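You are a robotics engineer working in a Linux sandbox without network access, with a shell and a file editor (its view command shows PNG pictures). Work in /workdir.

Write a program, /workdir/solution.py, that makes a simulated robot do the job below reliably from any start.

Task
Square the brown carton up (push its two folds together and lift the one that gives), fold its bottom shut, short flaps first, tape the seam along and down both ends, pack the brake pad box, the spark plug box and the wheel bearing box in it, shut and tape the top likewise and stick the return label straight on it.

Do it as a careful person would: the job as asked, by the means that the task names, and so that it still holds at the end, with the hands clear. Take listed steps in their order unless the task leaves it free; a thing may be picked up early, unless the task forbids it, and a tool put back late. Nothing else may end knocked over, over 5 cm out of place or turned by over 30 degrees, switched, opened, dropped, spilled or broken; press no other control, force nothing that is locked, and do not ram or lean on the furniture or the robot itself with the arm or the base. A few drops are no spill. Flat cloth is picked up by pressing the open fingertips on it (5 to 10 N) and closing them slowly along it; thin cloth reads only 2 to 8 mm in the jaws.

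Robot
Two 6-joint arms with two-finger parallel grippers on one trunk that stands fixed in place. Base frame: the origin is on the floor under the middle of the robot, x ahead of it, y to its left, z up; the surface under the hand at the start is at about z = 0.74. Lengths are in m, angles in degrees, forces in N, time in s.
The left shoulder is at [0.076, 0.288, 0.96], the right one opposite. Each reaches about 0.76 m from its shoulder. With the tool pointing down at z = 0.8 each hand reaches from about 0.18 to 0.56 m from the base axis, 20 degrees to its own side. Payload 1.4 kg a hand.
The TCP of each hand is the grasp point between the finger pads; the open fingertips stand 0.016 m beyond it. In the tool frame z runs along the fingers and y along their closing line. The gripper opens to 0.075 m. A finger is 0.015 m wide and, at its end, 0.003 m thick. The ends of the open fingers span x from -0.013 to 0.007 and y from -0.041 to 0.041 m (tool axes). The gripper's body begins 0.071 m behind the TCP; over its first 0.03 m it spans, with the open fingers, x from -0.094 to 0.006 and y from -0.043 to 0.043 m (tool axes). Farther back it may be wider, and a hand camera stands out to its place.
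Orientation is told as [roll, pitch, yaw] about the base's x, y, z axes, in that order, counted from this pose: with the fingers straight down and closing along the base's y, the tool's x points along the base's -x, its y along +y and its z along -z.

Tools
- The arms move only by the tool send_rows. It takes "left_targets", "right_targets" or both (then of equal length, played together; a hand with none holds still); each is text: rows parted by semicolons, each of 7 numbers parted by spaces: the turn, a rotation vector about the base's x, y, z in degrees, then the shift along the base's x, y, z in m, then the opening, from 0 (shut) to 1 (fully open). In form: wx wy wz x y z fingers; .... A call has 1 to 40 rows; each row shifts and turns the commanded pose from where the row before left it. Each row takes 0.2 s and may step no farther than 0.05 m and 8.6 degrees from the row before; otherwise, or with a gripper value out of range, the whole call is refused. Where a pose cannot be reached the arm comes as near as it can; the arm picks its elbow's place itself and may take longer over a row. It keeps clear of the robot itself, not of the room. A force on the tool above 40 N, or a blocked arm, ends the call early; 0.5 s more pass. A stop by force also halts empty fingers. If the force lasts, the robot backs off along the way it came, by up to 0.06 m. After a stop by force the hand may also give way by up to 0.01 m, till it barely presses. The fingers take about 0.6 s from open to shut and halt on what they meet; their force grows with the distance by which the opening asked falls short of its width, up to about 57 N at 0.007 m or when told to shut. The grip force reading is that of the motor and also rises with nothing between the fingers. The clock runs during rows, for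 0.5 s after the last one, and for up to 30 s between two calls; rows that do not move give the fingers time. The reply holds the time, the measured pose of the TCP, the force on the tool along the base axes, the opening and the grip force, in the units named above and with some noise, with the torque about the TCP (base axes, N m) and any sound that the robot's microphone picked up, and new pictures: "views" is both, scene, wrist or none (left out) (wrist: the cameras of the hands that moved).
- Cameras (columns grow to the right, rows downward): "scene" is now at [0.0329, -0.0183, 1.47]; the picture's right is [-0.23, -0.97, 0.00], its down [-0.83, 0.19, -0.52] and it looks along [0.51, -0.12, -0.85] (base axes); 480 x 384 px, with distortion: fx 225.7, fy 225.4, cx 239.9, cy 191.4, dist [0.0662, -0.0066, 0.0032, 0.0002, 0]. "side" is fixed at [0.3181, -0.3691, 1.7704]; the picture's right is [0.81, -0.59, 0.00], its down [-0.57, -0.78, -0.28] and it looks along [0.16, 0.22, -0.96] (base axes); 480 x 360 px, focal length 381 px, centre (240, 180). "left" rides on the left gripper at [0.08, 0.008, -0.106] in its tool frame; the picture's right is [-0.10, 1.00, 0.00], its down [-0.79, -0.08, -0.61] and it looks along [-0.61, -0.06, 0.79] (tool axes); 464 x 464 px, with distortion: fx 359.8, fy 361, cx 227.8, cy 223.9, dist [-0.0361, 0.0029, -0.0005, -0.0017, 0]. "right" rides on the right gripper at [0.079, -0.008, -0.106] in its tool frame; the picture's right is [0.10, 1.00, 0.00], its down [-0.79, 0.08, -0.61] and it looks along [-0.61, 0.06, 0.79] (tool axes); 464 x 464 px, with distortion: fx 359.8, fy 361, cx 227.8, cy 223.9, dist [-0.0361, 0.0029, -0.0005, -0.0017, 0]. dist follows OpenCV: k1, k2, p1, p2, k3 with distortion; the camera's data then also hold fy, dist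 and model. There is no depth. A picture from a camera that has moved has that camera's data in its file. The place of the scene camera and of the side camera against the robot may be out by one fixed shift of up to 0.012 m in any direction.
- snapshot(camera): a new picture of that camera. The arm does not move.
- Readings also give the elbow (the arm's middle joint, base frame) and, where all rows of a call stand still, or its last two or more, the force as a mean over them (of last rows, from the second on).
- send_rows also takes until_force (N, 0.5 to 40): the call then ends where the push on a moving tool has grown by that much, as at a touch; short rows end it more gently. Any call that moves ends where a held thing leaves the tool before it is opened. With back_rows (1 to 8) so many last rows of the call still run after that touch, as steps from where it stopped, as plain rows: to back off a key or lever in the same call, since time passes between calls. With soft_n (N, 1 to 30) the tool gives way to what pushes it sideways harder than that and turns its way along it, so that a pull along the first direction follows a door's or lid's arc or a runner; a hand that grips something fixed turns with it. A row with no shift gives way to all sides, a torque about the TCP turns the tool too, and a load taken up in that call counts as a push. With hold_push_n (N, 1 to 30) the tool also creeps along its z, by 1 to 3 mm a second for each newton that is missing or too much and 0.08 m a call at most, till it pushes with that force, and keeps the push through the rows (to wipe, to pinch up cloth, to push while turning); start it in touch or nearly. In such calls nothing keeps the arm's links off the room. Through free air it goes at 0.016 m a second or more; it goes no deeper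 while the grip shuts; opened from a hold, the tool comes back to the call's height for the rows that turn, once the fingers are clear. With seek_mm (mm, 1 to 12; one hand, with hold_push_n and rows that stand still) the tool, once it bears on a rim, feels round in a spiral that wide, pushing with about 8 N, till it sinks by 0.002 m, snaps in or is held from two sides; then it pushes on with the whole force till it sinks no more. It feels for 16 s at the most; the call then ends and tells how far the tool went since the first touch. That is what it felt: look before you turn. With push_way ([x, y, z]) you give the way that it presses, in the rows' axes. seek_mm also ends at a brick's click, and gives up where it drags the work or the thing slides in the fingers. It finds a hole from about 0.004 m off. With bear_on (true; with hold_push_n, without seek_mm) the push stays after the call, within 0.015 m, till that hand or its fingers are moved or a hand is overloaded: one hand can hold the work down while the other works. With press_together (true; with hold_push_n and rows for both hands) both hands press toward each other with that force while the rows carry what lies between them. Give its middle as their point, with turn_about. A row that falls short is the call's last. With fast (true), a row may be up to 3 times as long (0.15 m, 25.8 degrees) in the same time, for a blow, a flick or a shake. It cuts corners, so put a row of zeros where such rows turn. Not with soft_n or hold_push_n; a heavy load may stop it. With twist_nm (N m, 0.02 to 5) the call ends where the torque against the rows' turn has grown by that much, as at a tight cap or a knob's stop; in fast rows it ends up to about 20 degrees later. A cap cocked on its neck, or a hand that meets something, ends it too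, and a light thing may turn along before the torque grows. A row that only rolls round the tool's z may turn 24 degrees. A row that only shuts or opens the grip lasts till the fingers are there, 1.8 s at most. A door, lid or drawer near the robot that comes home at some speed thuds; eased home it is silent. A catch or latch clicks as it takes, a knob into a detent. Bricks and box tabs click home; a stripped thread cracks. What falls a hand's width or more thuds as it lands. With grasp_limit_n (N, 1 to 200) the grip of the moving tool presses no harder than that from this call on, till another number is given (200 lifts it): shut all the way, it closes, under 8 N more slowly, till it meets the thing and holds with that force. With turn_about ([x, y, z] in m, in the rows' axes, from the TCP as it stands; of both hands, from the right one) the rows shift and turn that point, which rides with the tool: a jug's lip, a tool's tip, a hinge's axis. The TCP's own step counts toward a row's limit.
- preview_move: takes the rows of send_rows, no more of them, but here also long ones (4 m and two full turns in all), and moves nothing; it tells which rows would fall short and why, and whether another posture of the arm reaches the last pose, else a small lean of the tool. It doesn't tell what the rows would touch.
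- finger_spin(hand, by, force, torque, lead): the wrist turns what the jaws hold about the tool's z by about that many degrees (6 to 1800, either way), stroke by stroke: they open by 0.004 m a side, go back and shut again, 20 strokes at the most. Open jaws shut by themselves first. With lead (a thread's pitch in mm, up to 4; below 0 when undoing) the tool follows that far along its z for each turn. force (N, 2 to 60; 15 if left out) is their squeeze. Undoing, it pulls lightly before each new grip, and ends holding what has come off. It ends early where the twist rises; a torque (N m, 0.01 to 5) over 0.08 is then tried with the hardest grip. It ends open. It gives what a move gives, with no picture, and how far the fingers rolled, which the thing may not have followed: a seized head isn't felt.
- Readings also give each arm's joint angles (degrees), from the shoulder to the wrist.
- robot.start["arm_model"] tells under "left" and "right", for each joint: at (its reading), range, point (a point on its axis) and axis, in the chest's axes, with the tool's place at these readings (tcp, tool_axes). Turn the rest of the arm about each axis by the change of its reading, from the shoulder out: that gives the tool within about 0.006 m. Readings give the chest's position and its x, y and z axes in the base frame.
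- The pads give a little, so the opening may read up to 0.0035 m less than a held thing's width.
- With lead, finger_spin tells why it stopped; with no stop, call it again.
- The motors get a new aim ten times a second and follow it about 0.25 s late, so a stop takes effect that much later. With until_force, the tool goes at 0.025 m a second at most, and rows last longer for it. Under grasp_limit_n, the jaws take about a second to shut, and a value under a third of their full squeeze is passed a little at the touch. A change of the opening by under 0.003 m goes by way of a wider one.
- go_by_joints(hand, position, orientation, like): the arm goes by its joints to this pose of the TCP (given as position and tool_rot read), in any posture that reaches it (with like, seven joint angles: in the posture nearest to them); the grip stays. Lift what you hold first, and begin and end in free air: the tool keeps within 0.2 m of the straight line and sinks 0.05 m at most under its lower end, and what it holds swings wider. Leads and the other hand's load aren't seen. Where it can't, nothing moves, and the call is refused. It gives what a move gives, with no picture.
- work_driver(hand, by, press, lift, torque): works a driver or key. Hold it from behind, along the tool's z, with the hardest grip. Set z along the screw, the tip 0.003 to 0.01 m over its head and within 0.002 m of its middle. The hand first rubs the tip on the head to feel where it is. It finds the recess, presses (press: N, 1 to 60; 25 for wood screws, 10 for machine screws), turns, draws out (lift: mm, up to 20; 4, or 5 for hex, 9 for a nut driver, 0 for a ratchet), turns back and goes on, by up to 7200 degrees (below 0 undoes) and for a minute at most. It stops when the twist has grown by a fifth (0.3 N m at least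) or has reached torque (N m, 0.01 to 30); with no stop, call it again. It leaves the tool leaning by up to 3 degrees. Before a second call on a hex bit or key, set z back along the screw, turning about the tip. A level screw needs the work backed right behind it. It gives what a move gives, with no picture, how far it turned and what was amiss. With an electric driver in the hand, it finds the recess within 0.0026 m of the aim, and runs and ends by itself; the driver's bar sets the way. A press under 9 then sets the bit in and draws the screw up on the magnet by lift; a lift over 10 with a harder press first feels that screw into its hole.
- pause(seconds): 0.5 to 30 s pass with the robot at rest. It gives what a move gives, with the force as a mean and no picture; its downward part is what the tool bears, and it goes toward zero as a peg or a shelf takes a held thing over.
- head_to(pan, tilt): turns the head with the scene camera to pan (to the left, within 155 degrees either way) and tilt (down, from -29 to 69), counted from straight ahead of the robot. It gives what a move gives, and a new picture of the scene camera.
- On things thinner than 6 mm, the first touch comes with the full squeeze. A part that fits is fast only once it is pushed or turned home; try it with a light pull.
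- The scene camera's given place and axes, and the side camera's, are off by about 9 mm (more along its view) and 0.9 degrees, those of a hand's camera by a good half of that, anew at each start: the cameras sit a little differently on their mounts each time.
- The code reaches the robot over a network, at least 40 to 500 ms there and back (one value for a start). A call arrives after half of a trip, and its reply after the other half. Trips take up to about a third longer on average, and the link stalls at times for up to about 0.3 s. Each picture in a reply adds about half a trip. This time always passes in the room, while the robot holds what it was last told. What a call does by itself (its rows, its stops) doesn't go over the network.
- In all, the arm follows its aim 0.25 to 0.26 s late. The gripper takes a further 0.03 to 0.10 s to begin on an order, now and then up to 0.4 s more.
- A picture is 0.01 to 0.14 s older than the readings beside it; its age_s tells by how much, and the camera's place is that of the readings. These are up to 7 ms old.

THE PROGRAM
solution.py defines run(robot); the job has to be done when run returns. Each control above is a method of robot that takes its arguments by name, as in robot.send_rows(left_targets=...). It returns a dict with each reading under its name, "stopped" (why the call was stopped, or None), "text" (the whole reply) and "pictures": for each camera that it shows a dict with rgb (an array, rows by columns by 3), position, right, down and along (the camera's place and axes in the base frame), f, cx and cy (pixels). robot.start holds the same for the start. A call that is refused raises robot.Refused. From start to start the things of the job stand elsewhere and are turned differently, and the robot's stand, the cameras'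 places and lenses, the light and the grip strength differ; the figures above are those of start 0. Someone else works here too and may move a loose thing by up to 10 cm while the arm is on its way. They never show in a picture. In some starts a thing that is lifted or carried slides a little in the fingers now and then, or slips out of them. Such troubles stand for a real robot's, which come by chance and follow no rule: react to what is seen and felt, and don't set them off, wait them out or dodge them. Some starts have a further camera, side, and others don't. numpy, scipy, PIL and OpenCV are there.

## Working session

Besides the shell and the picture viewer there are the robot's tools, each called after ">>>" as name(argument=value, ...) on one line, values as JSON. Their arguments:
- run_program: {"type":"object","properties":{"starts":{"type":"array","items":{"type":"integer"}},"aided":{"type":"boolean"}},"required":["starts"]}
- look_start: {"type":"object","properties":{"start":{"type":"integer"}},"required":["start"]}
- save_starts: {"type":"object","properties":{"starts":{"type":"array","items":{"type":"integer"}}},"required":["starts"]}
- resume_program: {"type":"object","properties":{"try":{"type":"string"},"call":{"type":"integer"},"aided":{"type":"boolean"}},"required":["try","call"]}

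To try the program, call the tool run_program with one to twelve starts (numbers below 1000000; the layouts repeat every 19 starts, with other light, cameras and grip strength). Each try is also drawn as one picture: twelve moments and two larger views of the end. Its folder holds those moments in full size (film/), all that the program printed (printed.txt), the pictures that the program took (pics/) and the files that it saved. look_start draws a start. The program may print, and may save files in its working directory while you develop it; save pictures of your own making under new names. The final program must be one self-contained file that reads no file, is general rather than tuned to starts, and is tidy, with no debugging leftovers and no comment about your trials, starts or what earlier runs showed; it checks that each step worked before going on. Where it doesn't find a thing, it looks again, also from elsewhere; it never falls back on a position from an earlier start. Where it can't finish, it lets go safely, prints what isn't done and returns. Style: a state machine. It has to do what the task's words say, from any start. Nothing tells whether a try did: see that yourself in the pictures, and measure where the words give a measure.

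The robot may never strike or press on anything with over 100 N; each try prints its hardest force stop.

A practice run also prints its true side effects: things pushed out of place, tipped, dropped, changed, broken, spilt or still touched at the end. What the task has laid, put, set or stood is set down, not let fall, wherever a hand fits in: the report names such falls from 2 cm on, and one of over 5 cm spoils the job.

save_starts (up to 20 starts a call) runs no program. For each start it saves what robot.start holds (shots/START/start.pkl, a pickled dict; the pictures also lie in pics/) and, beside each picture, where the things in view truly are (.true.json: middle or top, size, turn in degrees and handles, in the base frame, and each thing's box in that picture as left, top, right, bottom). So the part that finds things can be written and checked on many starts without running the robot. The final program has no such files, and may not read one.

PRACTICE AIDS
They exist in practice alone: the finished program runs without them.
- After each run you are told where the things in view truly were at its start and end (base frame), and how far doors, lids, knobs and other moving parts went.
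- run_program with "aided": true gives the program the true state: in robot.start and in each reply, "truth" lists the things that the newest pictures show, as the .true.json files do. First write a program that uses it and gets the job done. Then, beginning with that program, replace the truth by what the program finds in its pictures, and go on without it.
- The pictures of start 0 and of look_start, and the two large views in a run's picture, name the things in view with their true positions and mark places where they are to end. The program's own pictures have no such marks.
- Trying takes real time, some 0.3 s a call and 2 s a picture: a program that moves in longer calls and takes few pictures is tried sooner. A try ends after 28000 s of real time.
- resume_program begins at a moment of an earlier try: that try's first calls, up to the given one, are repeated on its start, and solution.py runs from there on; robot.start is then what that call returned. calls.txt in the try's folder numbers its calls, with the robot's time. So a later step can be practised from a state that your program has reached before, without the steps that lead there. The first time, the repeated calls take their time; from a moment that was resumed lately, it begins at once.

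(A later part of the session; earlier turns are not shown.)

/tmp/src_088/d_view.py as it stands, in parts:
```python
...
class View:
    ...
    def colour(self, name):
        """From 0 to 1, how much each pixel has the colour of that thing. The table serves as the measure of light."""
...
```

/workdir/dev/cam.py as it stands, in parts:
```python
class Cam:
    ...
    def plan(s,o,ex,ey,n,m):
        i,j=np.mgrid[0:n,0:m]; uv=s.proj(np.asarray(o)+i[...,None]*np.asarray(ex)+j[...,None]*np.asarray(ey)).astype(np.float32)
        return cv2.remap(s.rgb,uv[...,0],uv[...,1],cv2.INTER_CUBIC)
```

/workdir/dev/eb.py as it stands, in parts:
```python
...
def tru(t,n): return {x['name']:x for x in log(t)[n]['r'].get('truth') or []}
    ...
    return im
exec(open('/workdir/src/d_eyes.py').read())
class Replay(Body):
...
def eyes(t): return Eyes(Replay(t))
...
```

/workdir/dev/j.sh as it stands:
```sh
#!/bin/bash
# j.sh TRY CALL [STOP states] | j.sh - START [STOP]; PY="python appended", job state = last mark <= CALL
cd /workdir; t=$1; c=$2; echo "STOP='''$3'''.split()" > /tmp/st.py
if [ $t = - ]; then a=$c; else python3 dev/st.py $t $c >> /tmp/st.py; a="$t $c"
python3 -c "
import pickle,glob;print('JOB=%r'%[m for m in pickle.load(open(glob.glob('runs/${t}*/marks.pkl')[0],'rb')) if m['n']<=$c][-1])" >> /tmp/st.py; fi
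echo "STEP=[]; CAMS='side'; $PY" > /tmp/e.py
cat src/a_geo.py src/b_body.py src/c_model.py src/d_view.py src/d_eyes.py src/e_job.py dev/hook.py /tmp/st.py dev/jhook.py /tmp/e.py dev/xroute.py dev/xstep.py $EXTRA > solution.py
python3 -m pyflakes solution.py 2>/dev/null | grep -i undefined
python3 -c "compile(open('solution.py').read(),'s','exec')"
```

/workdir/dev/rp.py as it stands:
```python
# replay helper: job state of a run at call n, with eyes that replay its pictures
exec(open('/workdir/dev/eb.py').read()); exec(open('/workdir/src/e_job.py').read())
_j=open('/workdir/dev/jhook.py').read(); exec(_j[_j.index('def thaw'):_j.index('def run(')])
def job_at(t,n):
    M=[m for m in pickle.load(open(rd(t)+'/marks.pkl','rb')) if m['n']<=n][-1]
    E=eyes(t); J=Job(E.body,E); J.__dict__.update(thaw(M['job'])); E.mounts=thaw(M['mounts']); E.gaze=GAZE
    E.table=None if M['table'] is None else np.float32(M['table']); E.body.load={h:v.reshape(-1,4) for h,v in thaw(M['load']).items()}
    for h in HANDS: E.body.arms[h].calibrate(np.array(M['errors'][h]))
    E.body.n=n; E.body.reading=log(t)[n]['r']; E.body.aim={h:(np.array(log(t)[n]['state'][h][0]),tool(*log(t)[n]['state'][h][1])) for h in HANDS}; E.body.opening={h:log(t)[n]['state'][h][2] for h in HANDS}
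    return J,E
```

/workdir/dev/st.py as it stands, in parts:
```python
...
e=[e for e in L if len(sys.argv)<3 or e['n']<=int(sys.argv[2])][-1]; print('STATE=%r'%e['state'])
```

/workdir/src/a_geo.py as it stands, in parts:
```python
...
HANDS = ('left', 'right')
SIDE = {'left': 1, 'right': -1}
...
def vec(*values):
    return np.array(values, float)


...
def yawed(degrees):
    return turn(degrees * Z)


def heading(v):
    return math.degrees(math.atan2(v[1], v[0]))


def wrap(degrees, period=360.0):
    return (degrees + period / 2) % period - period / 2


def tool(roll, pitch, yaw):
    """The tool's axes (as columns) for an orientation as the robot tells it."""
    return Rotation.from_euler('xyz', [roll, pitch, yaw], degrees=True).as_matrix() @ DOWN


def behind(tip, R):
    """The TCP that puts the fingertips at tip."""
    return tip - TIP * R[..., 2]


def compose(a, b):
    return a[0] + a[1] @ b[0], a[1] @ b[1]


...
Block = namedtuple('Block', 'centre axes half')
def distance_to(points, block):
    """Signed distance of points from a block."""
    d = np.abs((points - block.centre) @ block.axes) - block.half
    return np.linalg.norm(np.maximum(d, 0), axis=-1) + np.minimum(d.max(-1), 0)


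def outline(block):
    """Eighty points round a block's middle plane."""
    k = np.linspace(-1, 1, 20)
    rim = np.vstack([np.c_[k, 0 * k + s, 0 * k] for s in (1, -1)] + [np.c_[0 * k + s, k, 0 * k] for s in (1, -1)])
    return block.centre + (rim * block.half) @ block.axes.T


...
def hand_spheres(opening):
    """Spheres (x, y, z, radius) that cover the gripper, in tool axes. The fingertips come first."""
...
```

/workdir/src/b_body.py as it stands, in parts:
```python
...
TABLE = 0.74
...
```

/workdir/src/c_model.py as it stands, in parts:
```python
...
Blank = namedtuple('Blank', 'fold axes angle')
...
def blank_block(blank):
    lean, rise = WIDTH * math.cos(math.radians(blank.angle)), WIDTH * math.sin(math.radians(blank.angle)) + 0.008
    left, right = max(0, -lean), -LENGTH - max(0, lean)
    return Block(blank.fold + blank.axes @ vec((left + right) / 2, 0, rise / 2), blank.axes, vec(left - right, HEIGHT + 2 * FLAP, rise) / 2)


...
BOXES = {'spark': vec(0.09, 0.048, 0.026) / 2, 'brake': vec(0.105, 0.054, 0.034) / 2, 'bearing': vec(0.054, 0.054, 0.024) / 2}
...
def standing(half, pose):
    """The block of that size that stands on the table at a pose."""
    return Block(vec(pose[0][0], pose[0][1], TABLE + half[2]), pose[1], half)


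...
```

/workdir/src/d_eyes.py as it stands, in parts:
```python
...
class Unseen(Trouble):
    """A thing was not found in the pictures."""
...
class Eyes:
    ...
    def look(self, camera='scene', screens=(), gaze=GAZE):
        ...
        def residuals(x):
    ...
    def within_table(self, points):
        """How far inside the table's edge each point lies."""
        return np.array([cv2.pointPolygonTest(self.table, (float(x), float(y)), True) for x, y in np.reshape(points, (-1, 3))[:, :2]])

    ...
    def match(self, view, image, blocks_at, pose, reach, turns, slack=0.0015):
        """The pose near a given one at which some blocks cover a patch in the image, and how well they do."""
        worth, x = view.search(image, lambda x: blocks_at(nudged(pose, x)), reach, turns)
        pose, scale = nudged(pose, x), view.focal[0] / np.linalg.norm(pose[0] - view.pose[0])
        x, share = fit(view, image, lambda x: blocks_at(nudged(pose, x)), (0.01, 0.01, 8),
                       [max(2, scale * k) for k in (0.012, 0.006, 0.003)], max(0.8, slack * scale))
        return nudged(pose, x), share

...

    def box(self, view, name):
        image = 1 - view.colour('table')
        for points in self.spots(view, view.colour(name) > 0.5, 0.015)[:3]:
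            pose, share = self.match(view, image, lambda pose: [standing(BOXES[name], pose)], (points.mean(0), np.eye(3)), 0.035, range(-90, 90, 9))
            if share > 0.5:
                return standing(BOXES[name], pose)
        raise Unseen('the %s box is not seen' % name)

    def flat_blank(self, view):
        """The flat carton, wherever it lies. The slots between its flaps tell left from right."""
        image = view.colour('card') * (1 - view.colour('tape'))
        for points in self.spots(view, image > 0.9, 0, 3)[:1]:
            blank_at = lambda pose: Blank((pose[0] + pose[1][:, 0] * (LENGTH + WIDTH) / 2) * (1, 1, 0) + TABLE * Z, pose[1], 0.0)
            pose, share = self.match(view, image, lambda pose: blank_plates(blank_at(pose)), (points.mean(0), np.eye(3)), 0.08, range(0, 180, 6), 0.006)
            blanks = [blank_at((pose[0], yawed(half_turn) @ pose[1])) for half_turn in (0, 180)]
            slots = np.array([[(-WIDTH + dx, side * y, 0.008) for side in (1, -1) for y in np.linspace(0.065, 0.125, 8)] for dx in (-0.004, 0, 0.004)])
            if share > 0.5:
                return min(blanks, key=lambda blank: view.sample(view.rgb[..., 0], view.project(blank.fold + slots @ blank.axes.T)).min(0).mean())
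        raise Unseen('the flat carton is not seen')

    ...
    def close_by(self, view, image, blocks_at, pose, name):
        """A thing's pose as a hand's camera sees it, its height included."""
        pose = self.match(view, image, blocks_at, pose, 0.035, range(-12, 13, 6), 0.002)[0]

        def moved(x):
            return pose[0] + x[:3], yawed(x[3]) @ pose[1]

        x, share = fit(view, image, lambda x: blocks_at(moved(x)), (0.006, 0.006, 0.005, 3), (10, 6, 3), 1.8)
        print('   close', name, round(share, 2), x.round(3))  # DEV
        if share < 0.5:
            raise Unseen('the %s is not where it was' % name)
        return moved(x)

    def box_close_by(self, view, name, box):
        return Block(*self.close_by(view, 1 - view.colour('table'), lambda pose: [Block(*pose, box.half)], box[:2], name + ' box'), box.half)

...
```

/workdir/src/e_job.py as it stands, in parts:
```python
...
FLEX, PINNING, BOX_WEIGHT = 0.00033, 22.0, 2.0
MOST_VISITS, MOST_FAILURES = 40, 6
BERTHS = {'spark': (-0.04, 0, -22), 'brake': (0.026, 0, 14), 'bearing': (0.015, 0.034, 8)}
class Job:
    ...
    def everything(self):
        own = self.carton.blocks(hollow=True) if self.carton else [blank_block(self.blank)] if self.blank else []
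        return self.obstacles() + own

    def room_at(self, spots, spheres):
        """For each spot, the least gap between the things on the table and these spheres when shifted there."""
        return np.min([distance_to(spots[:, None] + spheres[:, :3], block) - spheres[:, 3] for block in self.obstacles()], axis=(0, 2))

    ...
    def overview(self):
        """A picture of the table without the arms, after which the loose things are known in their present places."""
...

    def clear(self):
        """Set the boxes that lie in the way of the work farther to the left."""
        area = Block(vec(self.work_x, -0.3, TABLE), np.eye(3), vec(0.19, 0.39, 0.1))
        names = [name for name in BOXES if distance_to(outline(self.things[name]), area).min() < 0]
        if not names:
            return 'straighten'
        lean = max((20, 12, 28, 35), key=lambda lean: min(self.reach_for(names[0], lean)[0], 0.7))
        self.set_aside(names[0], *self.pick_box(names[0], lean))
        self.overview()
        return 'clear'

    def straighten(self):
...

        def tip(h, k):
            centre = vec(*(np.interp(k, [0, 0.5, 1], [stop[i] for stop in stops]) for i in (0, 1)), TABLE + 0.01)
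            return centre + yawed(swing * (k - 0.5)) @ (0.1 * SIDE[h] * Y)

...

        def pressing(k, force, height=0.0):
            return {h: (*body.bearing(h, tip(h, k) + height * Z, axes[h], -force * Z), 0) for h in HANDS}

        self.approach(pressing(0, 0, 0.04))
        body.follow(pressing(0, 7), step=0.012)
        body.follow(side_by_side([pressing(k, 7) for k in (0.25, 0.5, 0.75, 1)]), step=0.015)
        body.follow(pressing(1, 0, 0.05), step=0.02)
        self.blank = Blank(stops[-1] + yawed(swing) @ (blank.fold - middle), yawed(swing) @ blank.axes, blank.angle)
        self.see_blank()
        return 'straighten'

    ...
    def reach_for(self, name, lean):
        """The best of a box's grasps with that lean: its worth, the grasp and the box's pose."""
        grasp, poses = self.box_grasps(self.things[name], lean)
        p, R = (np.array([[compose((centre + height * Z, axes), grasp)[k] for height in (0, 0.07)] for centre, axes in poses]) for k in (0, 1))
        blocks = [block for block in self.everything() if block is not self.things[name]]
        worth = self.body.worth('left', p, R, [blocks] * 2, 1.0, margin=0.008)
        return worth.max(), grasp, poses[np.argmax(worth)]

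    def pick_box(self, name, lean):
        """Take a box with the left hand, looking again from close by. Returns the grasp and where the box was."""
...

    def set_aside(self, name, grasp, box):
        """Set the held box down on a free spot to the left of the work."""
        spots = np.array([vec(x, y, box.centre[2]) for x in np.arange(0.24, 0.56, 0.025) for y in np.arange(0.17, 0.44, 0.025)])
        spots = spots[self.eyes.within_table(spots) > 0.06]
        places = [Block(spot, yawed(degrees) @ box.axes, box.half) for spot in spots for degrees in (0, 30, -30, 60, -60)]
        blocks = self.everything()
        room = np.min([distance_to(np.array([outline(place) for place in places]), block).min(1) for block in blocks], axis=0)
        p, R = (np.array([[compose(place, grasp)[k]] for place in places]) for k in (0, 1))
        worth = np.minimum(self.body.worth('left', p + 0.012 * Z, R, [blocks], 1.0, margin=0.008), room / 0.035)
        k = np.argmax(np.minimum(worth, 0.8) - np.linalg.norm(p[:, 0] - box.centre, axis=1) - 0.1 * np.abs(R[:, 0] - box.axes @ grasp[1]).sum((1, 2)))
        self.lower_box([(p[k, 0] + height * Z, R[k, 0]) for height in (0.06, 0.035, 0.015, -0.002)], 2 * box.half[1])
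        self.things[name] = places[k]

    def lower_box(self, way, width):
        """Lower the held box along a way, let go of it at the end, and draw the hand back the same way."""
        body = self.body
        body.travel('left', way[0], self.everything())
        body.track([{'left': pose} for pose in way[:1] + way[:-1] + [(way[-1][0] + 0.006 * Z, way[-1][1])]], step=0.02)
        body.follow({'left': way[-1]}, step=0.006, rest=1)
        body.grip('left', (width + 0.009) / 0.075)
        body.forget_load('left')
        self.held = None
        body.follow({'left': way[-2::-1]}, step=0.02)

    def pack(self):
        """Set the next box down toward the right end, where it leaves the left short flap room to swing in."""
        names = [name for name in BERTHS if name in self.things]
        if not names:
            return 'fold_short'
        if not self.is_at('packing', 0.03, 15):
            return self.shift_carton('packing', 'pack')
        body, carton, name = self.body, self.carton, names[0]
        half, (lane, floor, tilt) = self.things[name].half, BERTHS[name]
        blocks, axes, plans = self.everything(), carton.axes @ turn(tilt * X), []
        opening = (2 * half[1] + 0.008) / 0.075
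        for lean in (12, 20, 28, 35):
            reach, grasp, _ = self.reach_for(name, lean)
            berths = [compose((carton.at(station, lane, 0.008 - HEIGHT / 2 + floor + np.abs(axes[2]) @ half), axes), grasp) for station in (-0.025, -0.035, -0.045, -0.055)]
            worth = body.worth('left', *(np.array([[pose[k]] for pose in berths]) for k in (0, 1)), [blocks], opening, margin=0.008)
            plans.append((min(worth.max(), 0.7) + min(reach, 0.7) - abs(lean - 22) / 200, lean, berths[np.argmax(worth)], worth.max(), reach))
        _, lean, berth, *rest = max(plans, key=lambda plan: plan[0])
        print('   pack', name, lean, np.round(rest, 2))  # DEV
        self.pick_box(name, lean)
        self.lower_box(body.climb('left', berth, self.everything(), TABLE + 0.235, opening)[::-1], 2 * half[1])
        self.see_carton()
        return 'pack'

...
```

```bash
cd /workdir; python3 - <<'E'
p='src/d_eyes.py'; s=open(p).read()
a=s.index("    def box(self"); b=s.index("    def flat_blank(")
s=s[:a]+'''    def box(self, view, name):
        """A box is what is not table and lies nearer to its own colour than to that of the other boxes."""
        far = {other: cv2.distanceTransform(np.uint8(cv2.erode(view.colour(other), np.ones((2, 2))) < 0.5), cv2.DIST_L2, 3) for other in BOXES}
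        image = (1 - view.colour('table')) * (far[name] <= np.min(list(far.values()), axis=0))
        for points in self.spots(view, view.colour(name) > 0.5, 0.015)[:3]:
            pose, share = self.match(view, image, lambda pose: [standing(BOXES[name], pose)], (points.mean(0), np.eye(3)), 0.035, range(-90, 90, 9), 0.003)
            if share > 0.4:
                return standing(BOXES[name], pose)
        raise Unseen('the %s box is not seen' % name)

'''+s[b:]
s=s.replace('''        return Block(*self.close_by(view, 1 - view.colour('table'), lambda pose: [Block(*pose, box.half)], box[:2], name + ' box'), box.half)''',
'''        return Block(*self.close_by(view, 1 - view.colour('table'), lambda pose: [Block(*pose, box.half)], box[:2], name + ' box'), box.half)''')
s=s.replace('''        """A thing's pose as a hand's camera sees it, its height included."""''','''        """A thing's pose as a hand's camera sees it. Its size in the picture counts half toward its height."""''')
s=s.replace('''            raise Unseen('the %s is not where it was' % name)
        return moved(x)''','''            raise Unseen('the %s is not where it was' % name)
        return moved(x * (0.5, 0.5, 0.5, 1))''')
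open(p,'w').write(s)

p='src/e_job.py'; s=open(p).read()
a=s.index("    def clear(self)"); b=s.index("        def tip(h, k):")
s=s[:a]+'''    def work_area(self):
        return Block(vec(self.work_x, -0.3, TABLE), np.eye(3), vec(0.14, 0.345, 0.1))

    def clear(self):
        """Set the boxes that lie in the way of the work farther to the left."""
        names = [name for name in BOXES if distance_to(outline(self.things[name]), self.work_area()).min() < 0]
        if not names:
            return 'straighten'
        _, name, lean = max((min(self.reach_for(name, lean)[0], 0.7) - abs(lean - 20) / 500, name, lean) for name in names for lean in BOX_LEANS)
        self.set_aside(name, *self.pick_box(name, lean))
        self.overview()
        return 'clear'

    def straighten(self):
        """Drag the flat carton under two fingertips until its folds lie left and right, with room for the hands."""
        body, blank = self.body, self.blank
        middle, error = blank_block(blank).centre, wrap(90 - heading(blank.axes[:, 0]))
        spots = np.array([vec(self.work_x + x, y, middle[2]) for x in np.arange(-0.03, 0.07, 0.01) for y in np.arange(-0.38, -0.13, 0.01)])

        def room(spots, swing, hands=()):
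            axes, cover = yawed(swing) @ blank.axes, hand_spheres(0)
            spheres = [np.c_[outline(Block(0 * Z, axes, blank_block(blank).half)), np.zeros(80)]]
            for h in hands:
                R = axes @ yawed(-90) @ tool(-21 if h == 'left' else 8, -10, 0)
                spheres.append(np.c_[behind(0.225 * SIDE[h] * axes[:, 0], R) + cover[:, :3] @ R.T, cover[:, 3]])
            return self.room_at(spots, np.vstack(spheres))

        def rating(spots, swing):
            return np.minimum(room(spots, swing, HANDS), 0.02) - 0.12 * np.abs(spots - (self.work_x + 0.02, -0.2, middle[2])) @ (1, 0.4, 0)

        ratings, present, plans = rating(spots, error), min(room(middle[None], 0)[0], 0.012), []
        if blank.angle > 12 or abs(error) < 8 and rating(middle[None], 0)[0] > ratings.max() - 0.009 - 0.002 * self.visits['straighten']:
            return 'square'
        for swing in np.clip(error, -32, 32) * vec(1, 0.5, 0):
            way = np.min([room(middle + k * (spots - middle), k * swing) - min(present + 0.02 * k, 0.012) for k in (0.1, 0.25, 0.5, 0.75, 1)], axis=0)
            merits = ratings + 4 * np.minimum(way, 0) + 0.002 * abs(swing)
            plans.append((merits.max(), swing, spots[np.argmax(merits)]))
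        _, swing, goal = max(plans, key=lambda plan: plan[0])
        print('   drag', middle[:2].round(3), round(error), '->', goal[:2].round(3), round(swing), round(_, 3))  # DEV

'''+s[b:]
s=s.replace('''            centre = vec(*(np.interp(k, [0, 0.5, 1], [stop[i] for stop in stops]) for i in (0, 1)), TABLE + 0.01)
            return centre + yawed(swing * (k - 0.5)) @ (0.1 * SIDE[h] * Y)''','''            return vec(*(middle + k * (goal - middle))[:2], TABLE + 0.01) + yawed(swing * (k - 0.5)) @ (0.1 * SIDE[h] * Y)''')
s=s.replace("self.blank = Blank(stops[-1] + yawed(swing)","self.blank = Blank(goal + yawed(swing)")
s=s.replace("for lean in (12, 20, 28, 35):","for lean in BOX_LEANS:")
s=s.replace("MOST_VISITS, MOST","BOX_LEANS = 12, 20, 28, 35\nMOST_VISITS, MOST")
a=s.index("    def set_aside("); b=s.index("    def lower_box(")
s=s[:a]+'''    def set_aside(self, name, grasp, box):
        """Set the held box down on a free spot to the left of the work."""
        spots = np.array([vec(x, y, box.centre[2]) for x in np.arange(0.22, 0.6, 0.02) for y in np.arange(0.08, 0.44, 0.02)])
        places = [Block(spot, yawed(degrees) @ box.axes, box.half) for spot in spots[self.eyes.within_table(spots) > 0.04] for degrees in range(-90, 91, 30)]
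        blocks, outlines = self.everything(), np.array([outline(place) for place in places])
        room = np.min([distance_to(outlines, block).min(1) for block in blocks] + [distance_to(outlines, self.work_area()).min(1) + 0.02], axis=0)
        room = np.minimum(room, [self.eyes.within_table(points[::8]).min() + 0.015 for points in outlines])
        p, R = (np.array([[compose(place, grasp)[k]] for place in places]) for k in (0, 1))
        worth = np.minimum(self.body.worth('left', p + 0.012 * Z, R, [blocks], 1.0, margin=0.008), room / 0.04)
        k = np.argmax(np.minimum(worth, 0.8) - np.linalg.norm(p[:, 0] - box.centre, axis=1) - 0.05 * np.abs(R[:, 0] - box.axes @ grasp[1]).sum((1, 2)))
        print('   aside', name, places[k].centre.round(3), worth[k].round(2))  # DEV
        self.lower_box([(p[k, 0] + height * Z, R[k, 0]) for height in (0.06, 0.035, 0.015, -0.002)], 2 * box.half[1])
        self.things[name] = standing(box.half, places[k])

'''+s[b:]
open(p,'w').write(s)
E
grep -n "def outline" -A8 src/a_geo.py
cat > /tmp/t.py <<'E'
exec(open('/workdir/dev/rp.py').read())
np.set_printoptions(precision=3,suppress=True,linewidth=170)
N={'spark':'spark plug box','brake':'brake pad box','bearing':'wheel bearing box'}
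for t,n in (('097_start0',42),('097_start0',114),('097_start3',42),('097_start13',42),('097_start13',101),('096',220)):
    J,E=job_at(t,n); v=look(E,n); T=tru(t,n); o=[]
    for k in N:
        try: b=E.box(v,k); o.append((k,((b.centre-T[N[k]]['centre'])[:2]*1e3).round(),round(wrap(heading(b.axes[:,0])-T[N[k]]['yaw'],90 if k=='bearing' else 180))) if N[k] in T else '')
        except Trouble as e: o.append(str(e))
    print(t,n,*o)
E
python3 /tmp/t.py
```

```text
78:def outline(block):
79-    """Eighty points round a block's middle plane."""
80-    k = np.linspace(-1, 1, 20)
81-    rim = np.vstack([np.c_[k, 0 * k + s, 0 * k] for s in (1, -1)] + [np.c_[0 * k + s, k, 0 * k] for s in (1, -1)])
82-    return block.centre + (rim * block.half) @ block.axes.T
83-
84-
85-def block_spheres(half):
86-    return np.array([(*((half - 0.012) * (i, j, k)), 0.015) for i in (-1, 0, 1) for j in (-1, 1) for k in (-1, 1)])
097_start0 42 ('spark', array([-13., -13.]), 0) ('brake', array([-9., -9.]), -3) ('bearing', array([-10.,  -9.]), -1)
097_start0 114 ('spark', array([-10., -14.]), -3) ('brake', array([ -7., -11.]), 4) ('bearing', array([-10., -11.]), -2)
097_start3 42 ('spark', array([4., 7.]), 4) ('brake', array([4., 8.]), 4) ('bearing', array([4., 4.]), 1)
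097_start13 42 ('spark', array([-1., -1.]), -1) ('brake', array([ 6., -0.]), -7) ('bearing', array([ 2., -1.]), 3)
097_start13 101 ('spark', array([ 1., -6.]), 1) ('brake', array([-6.,  1.]), 3) ('bearing', array([ 2., -1.]), 2)
096 220 ('spark', array([  8., -11.]), 1) ('brake', array([12., -8.]), -8) ('bearing', array([ 12., -16.]), -2)
```

```bash
cd /workdir; python3 - <<'E'
import re
p='src/d_eyes.py'; s=open(p).read()
s=re.sub(r"        print\('   calibrated'.*\n","        print('   calibrated', len(views), round(share, 2), (8 * residuals(x)[:-48].std()).round(1), sum(e[2] is None for e in ends))  # DEV\n",s)
s=s.replace("print('   close', name, round(share, 2), x.round(3))","print('   close', name, round(share, 2), round(x[2], 3))")
open(p,'w').write(s)
E
PY="MAXREC=1" dev/j.sh - 0 "done"
```

```text
(no output)
```

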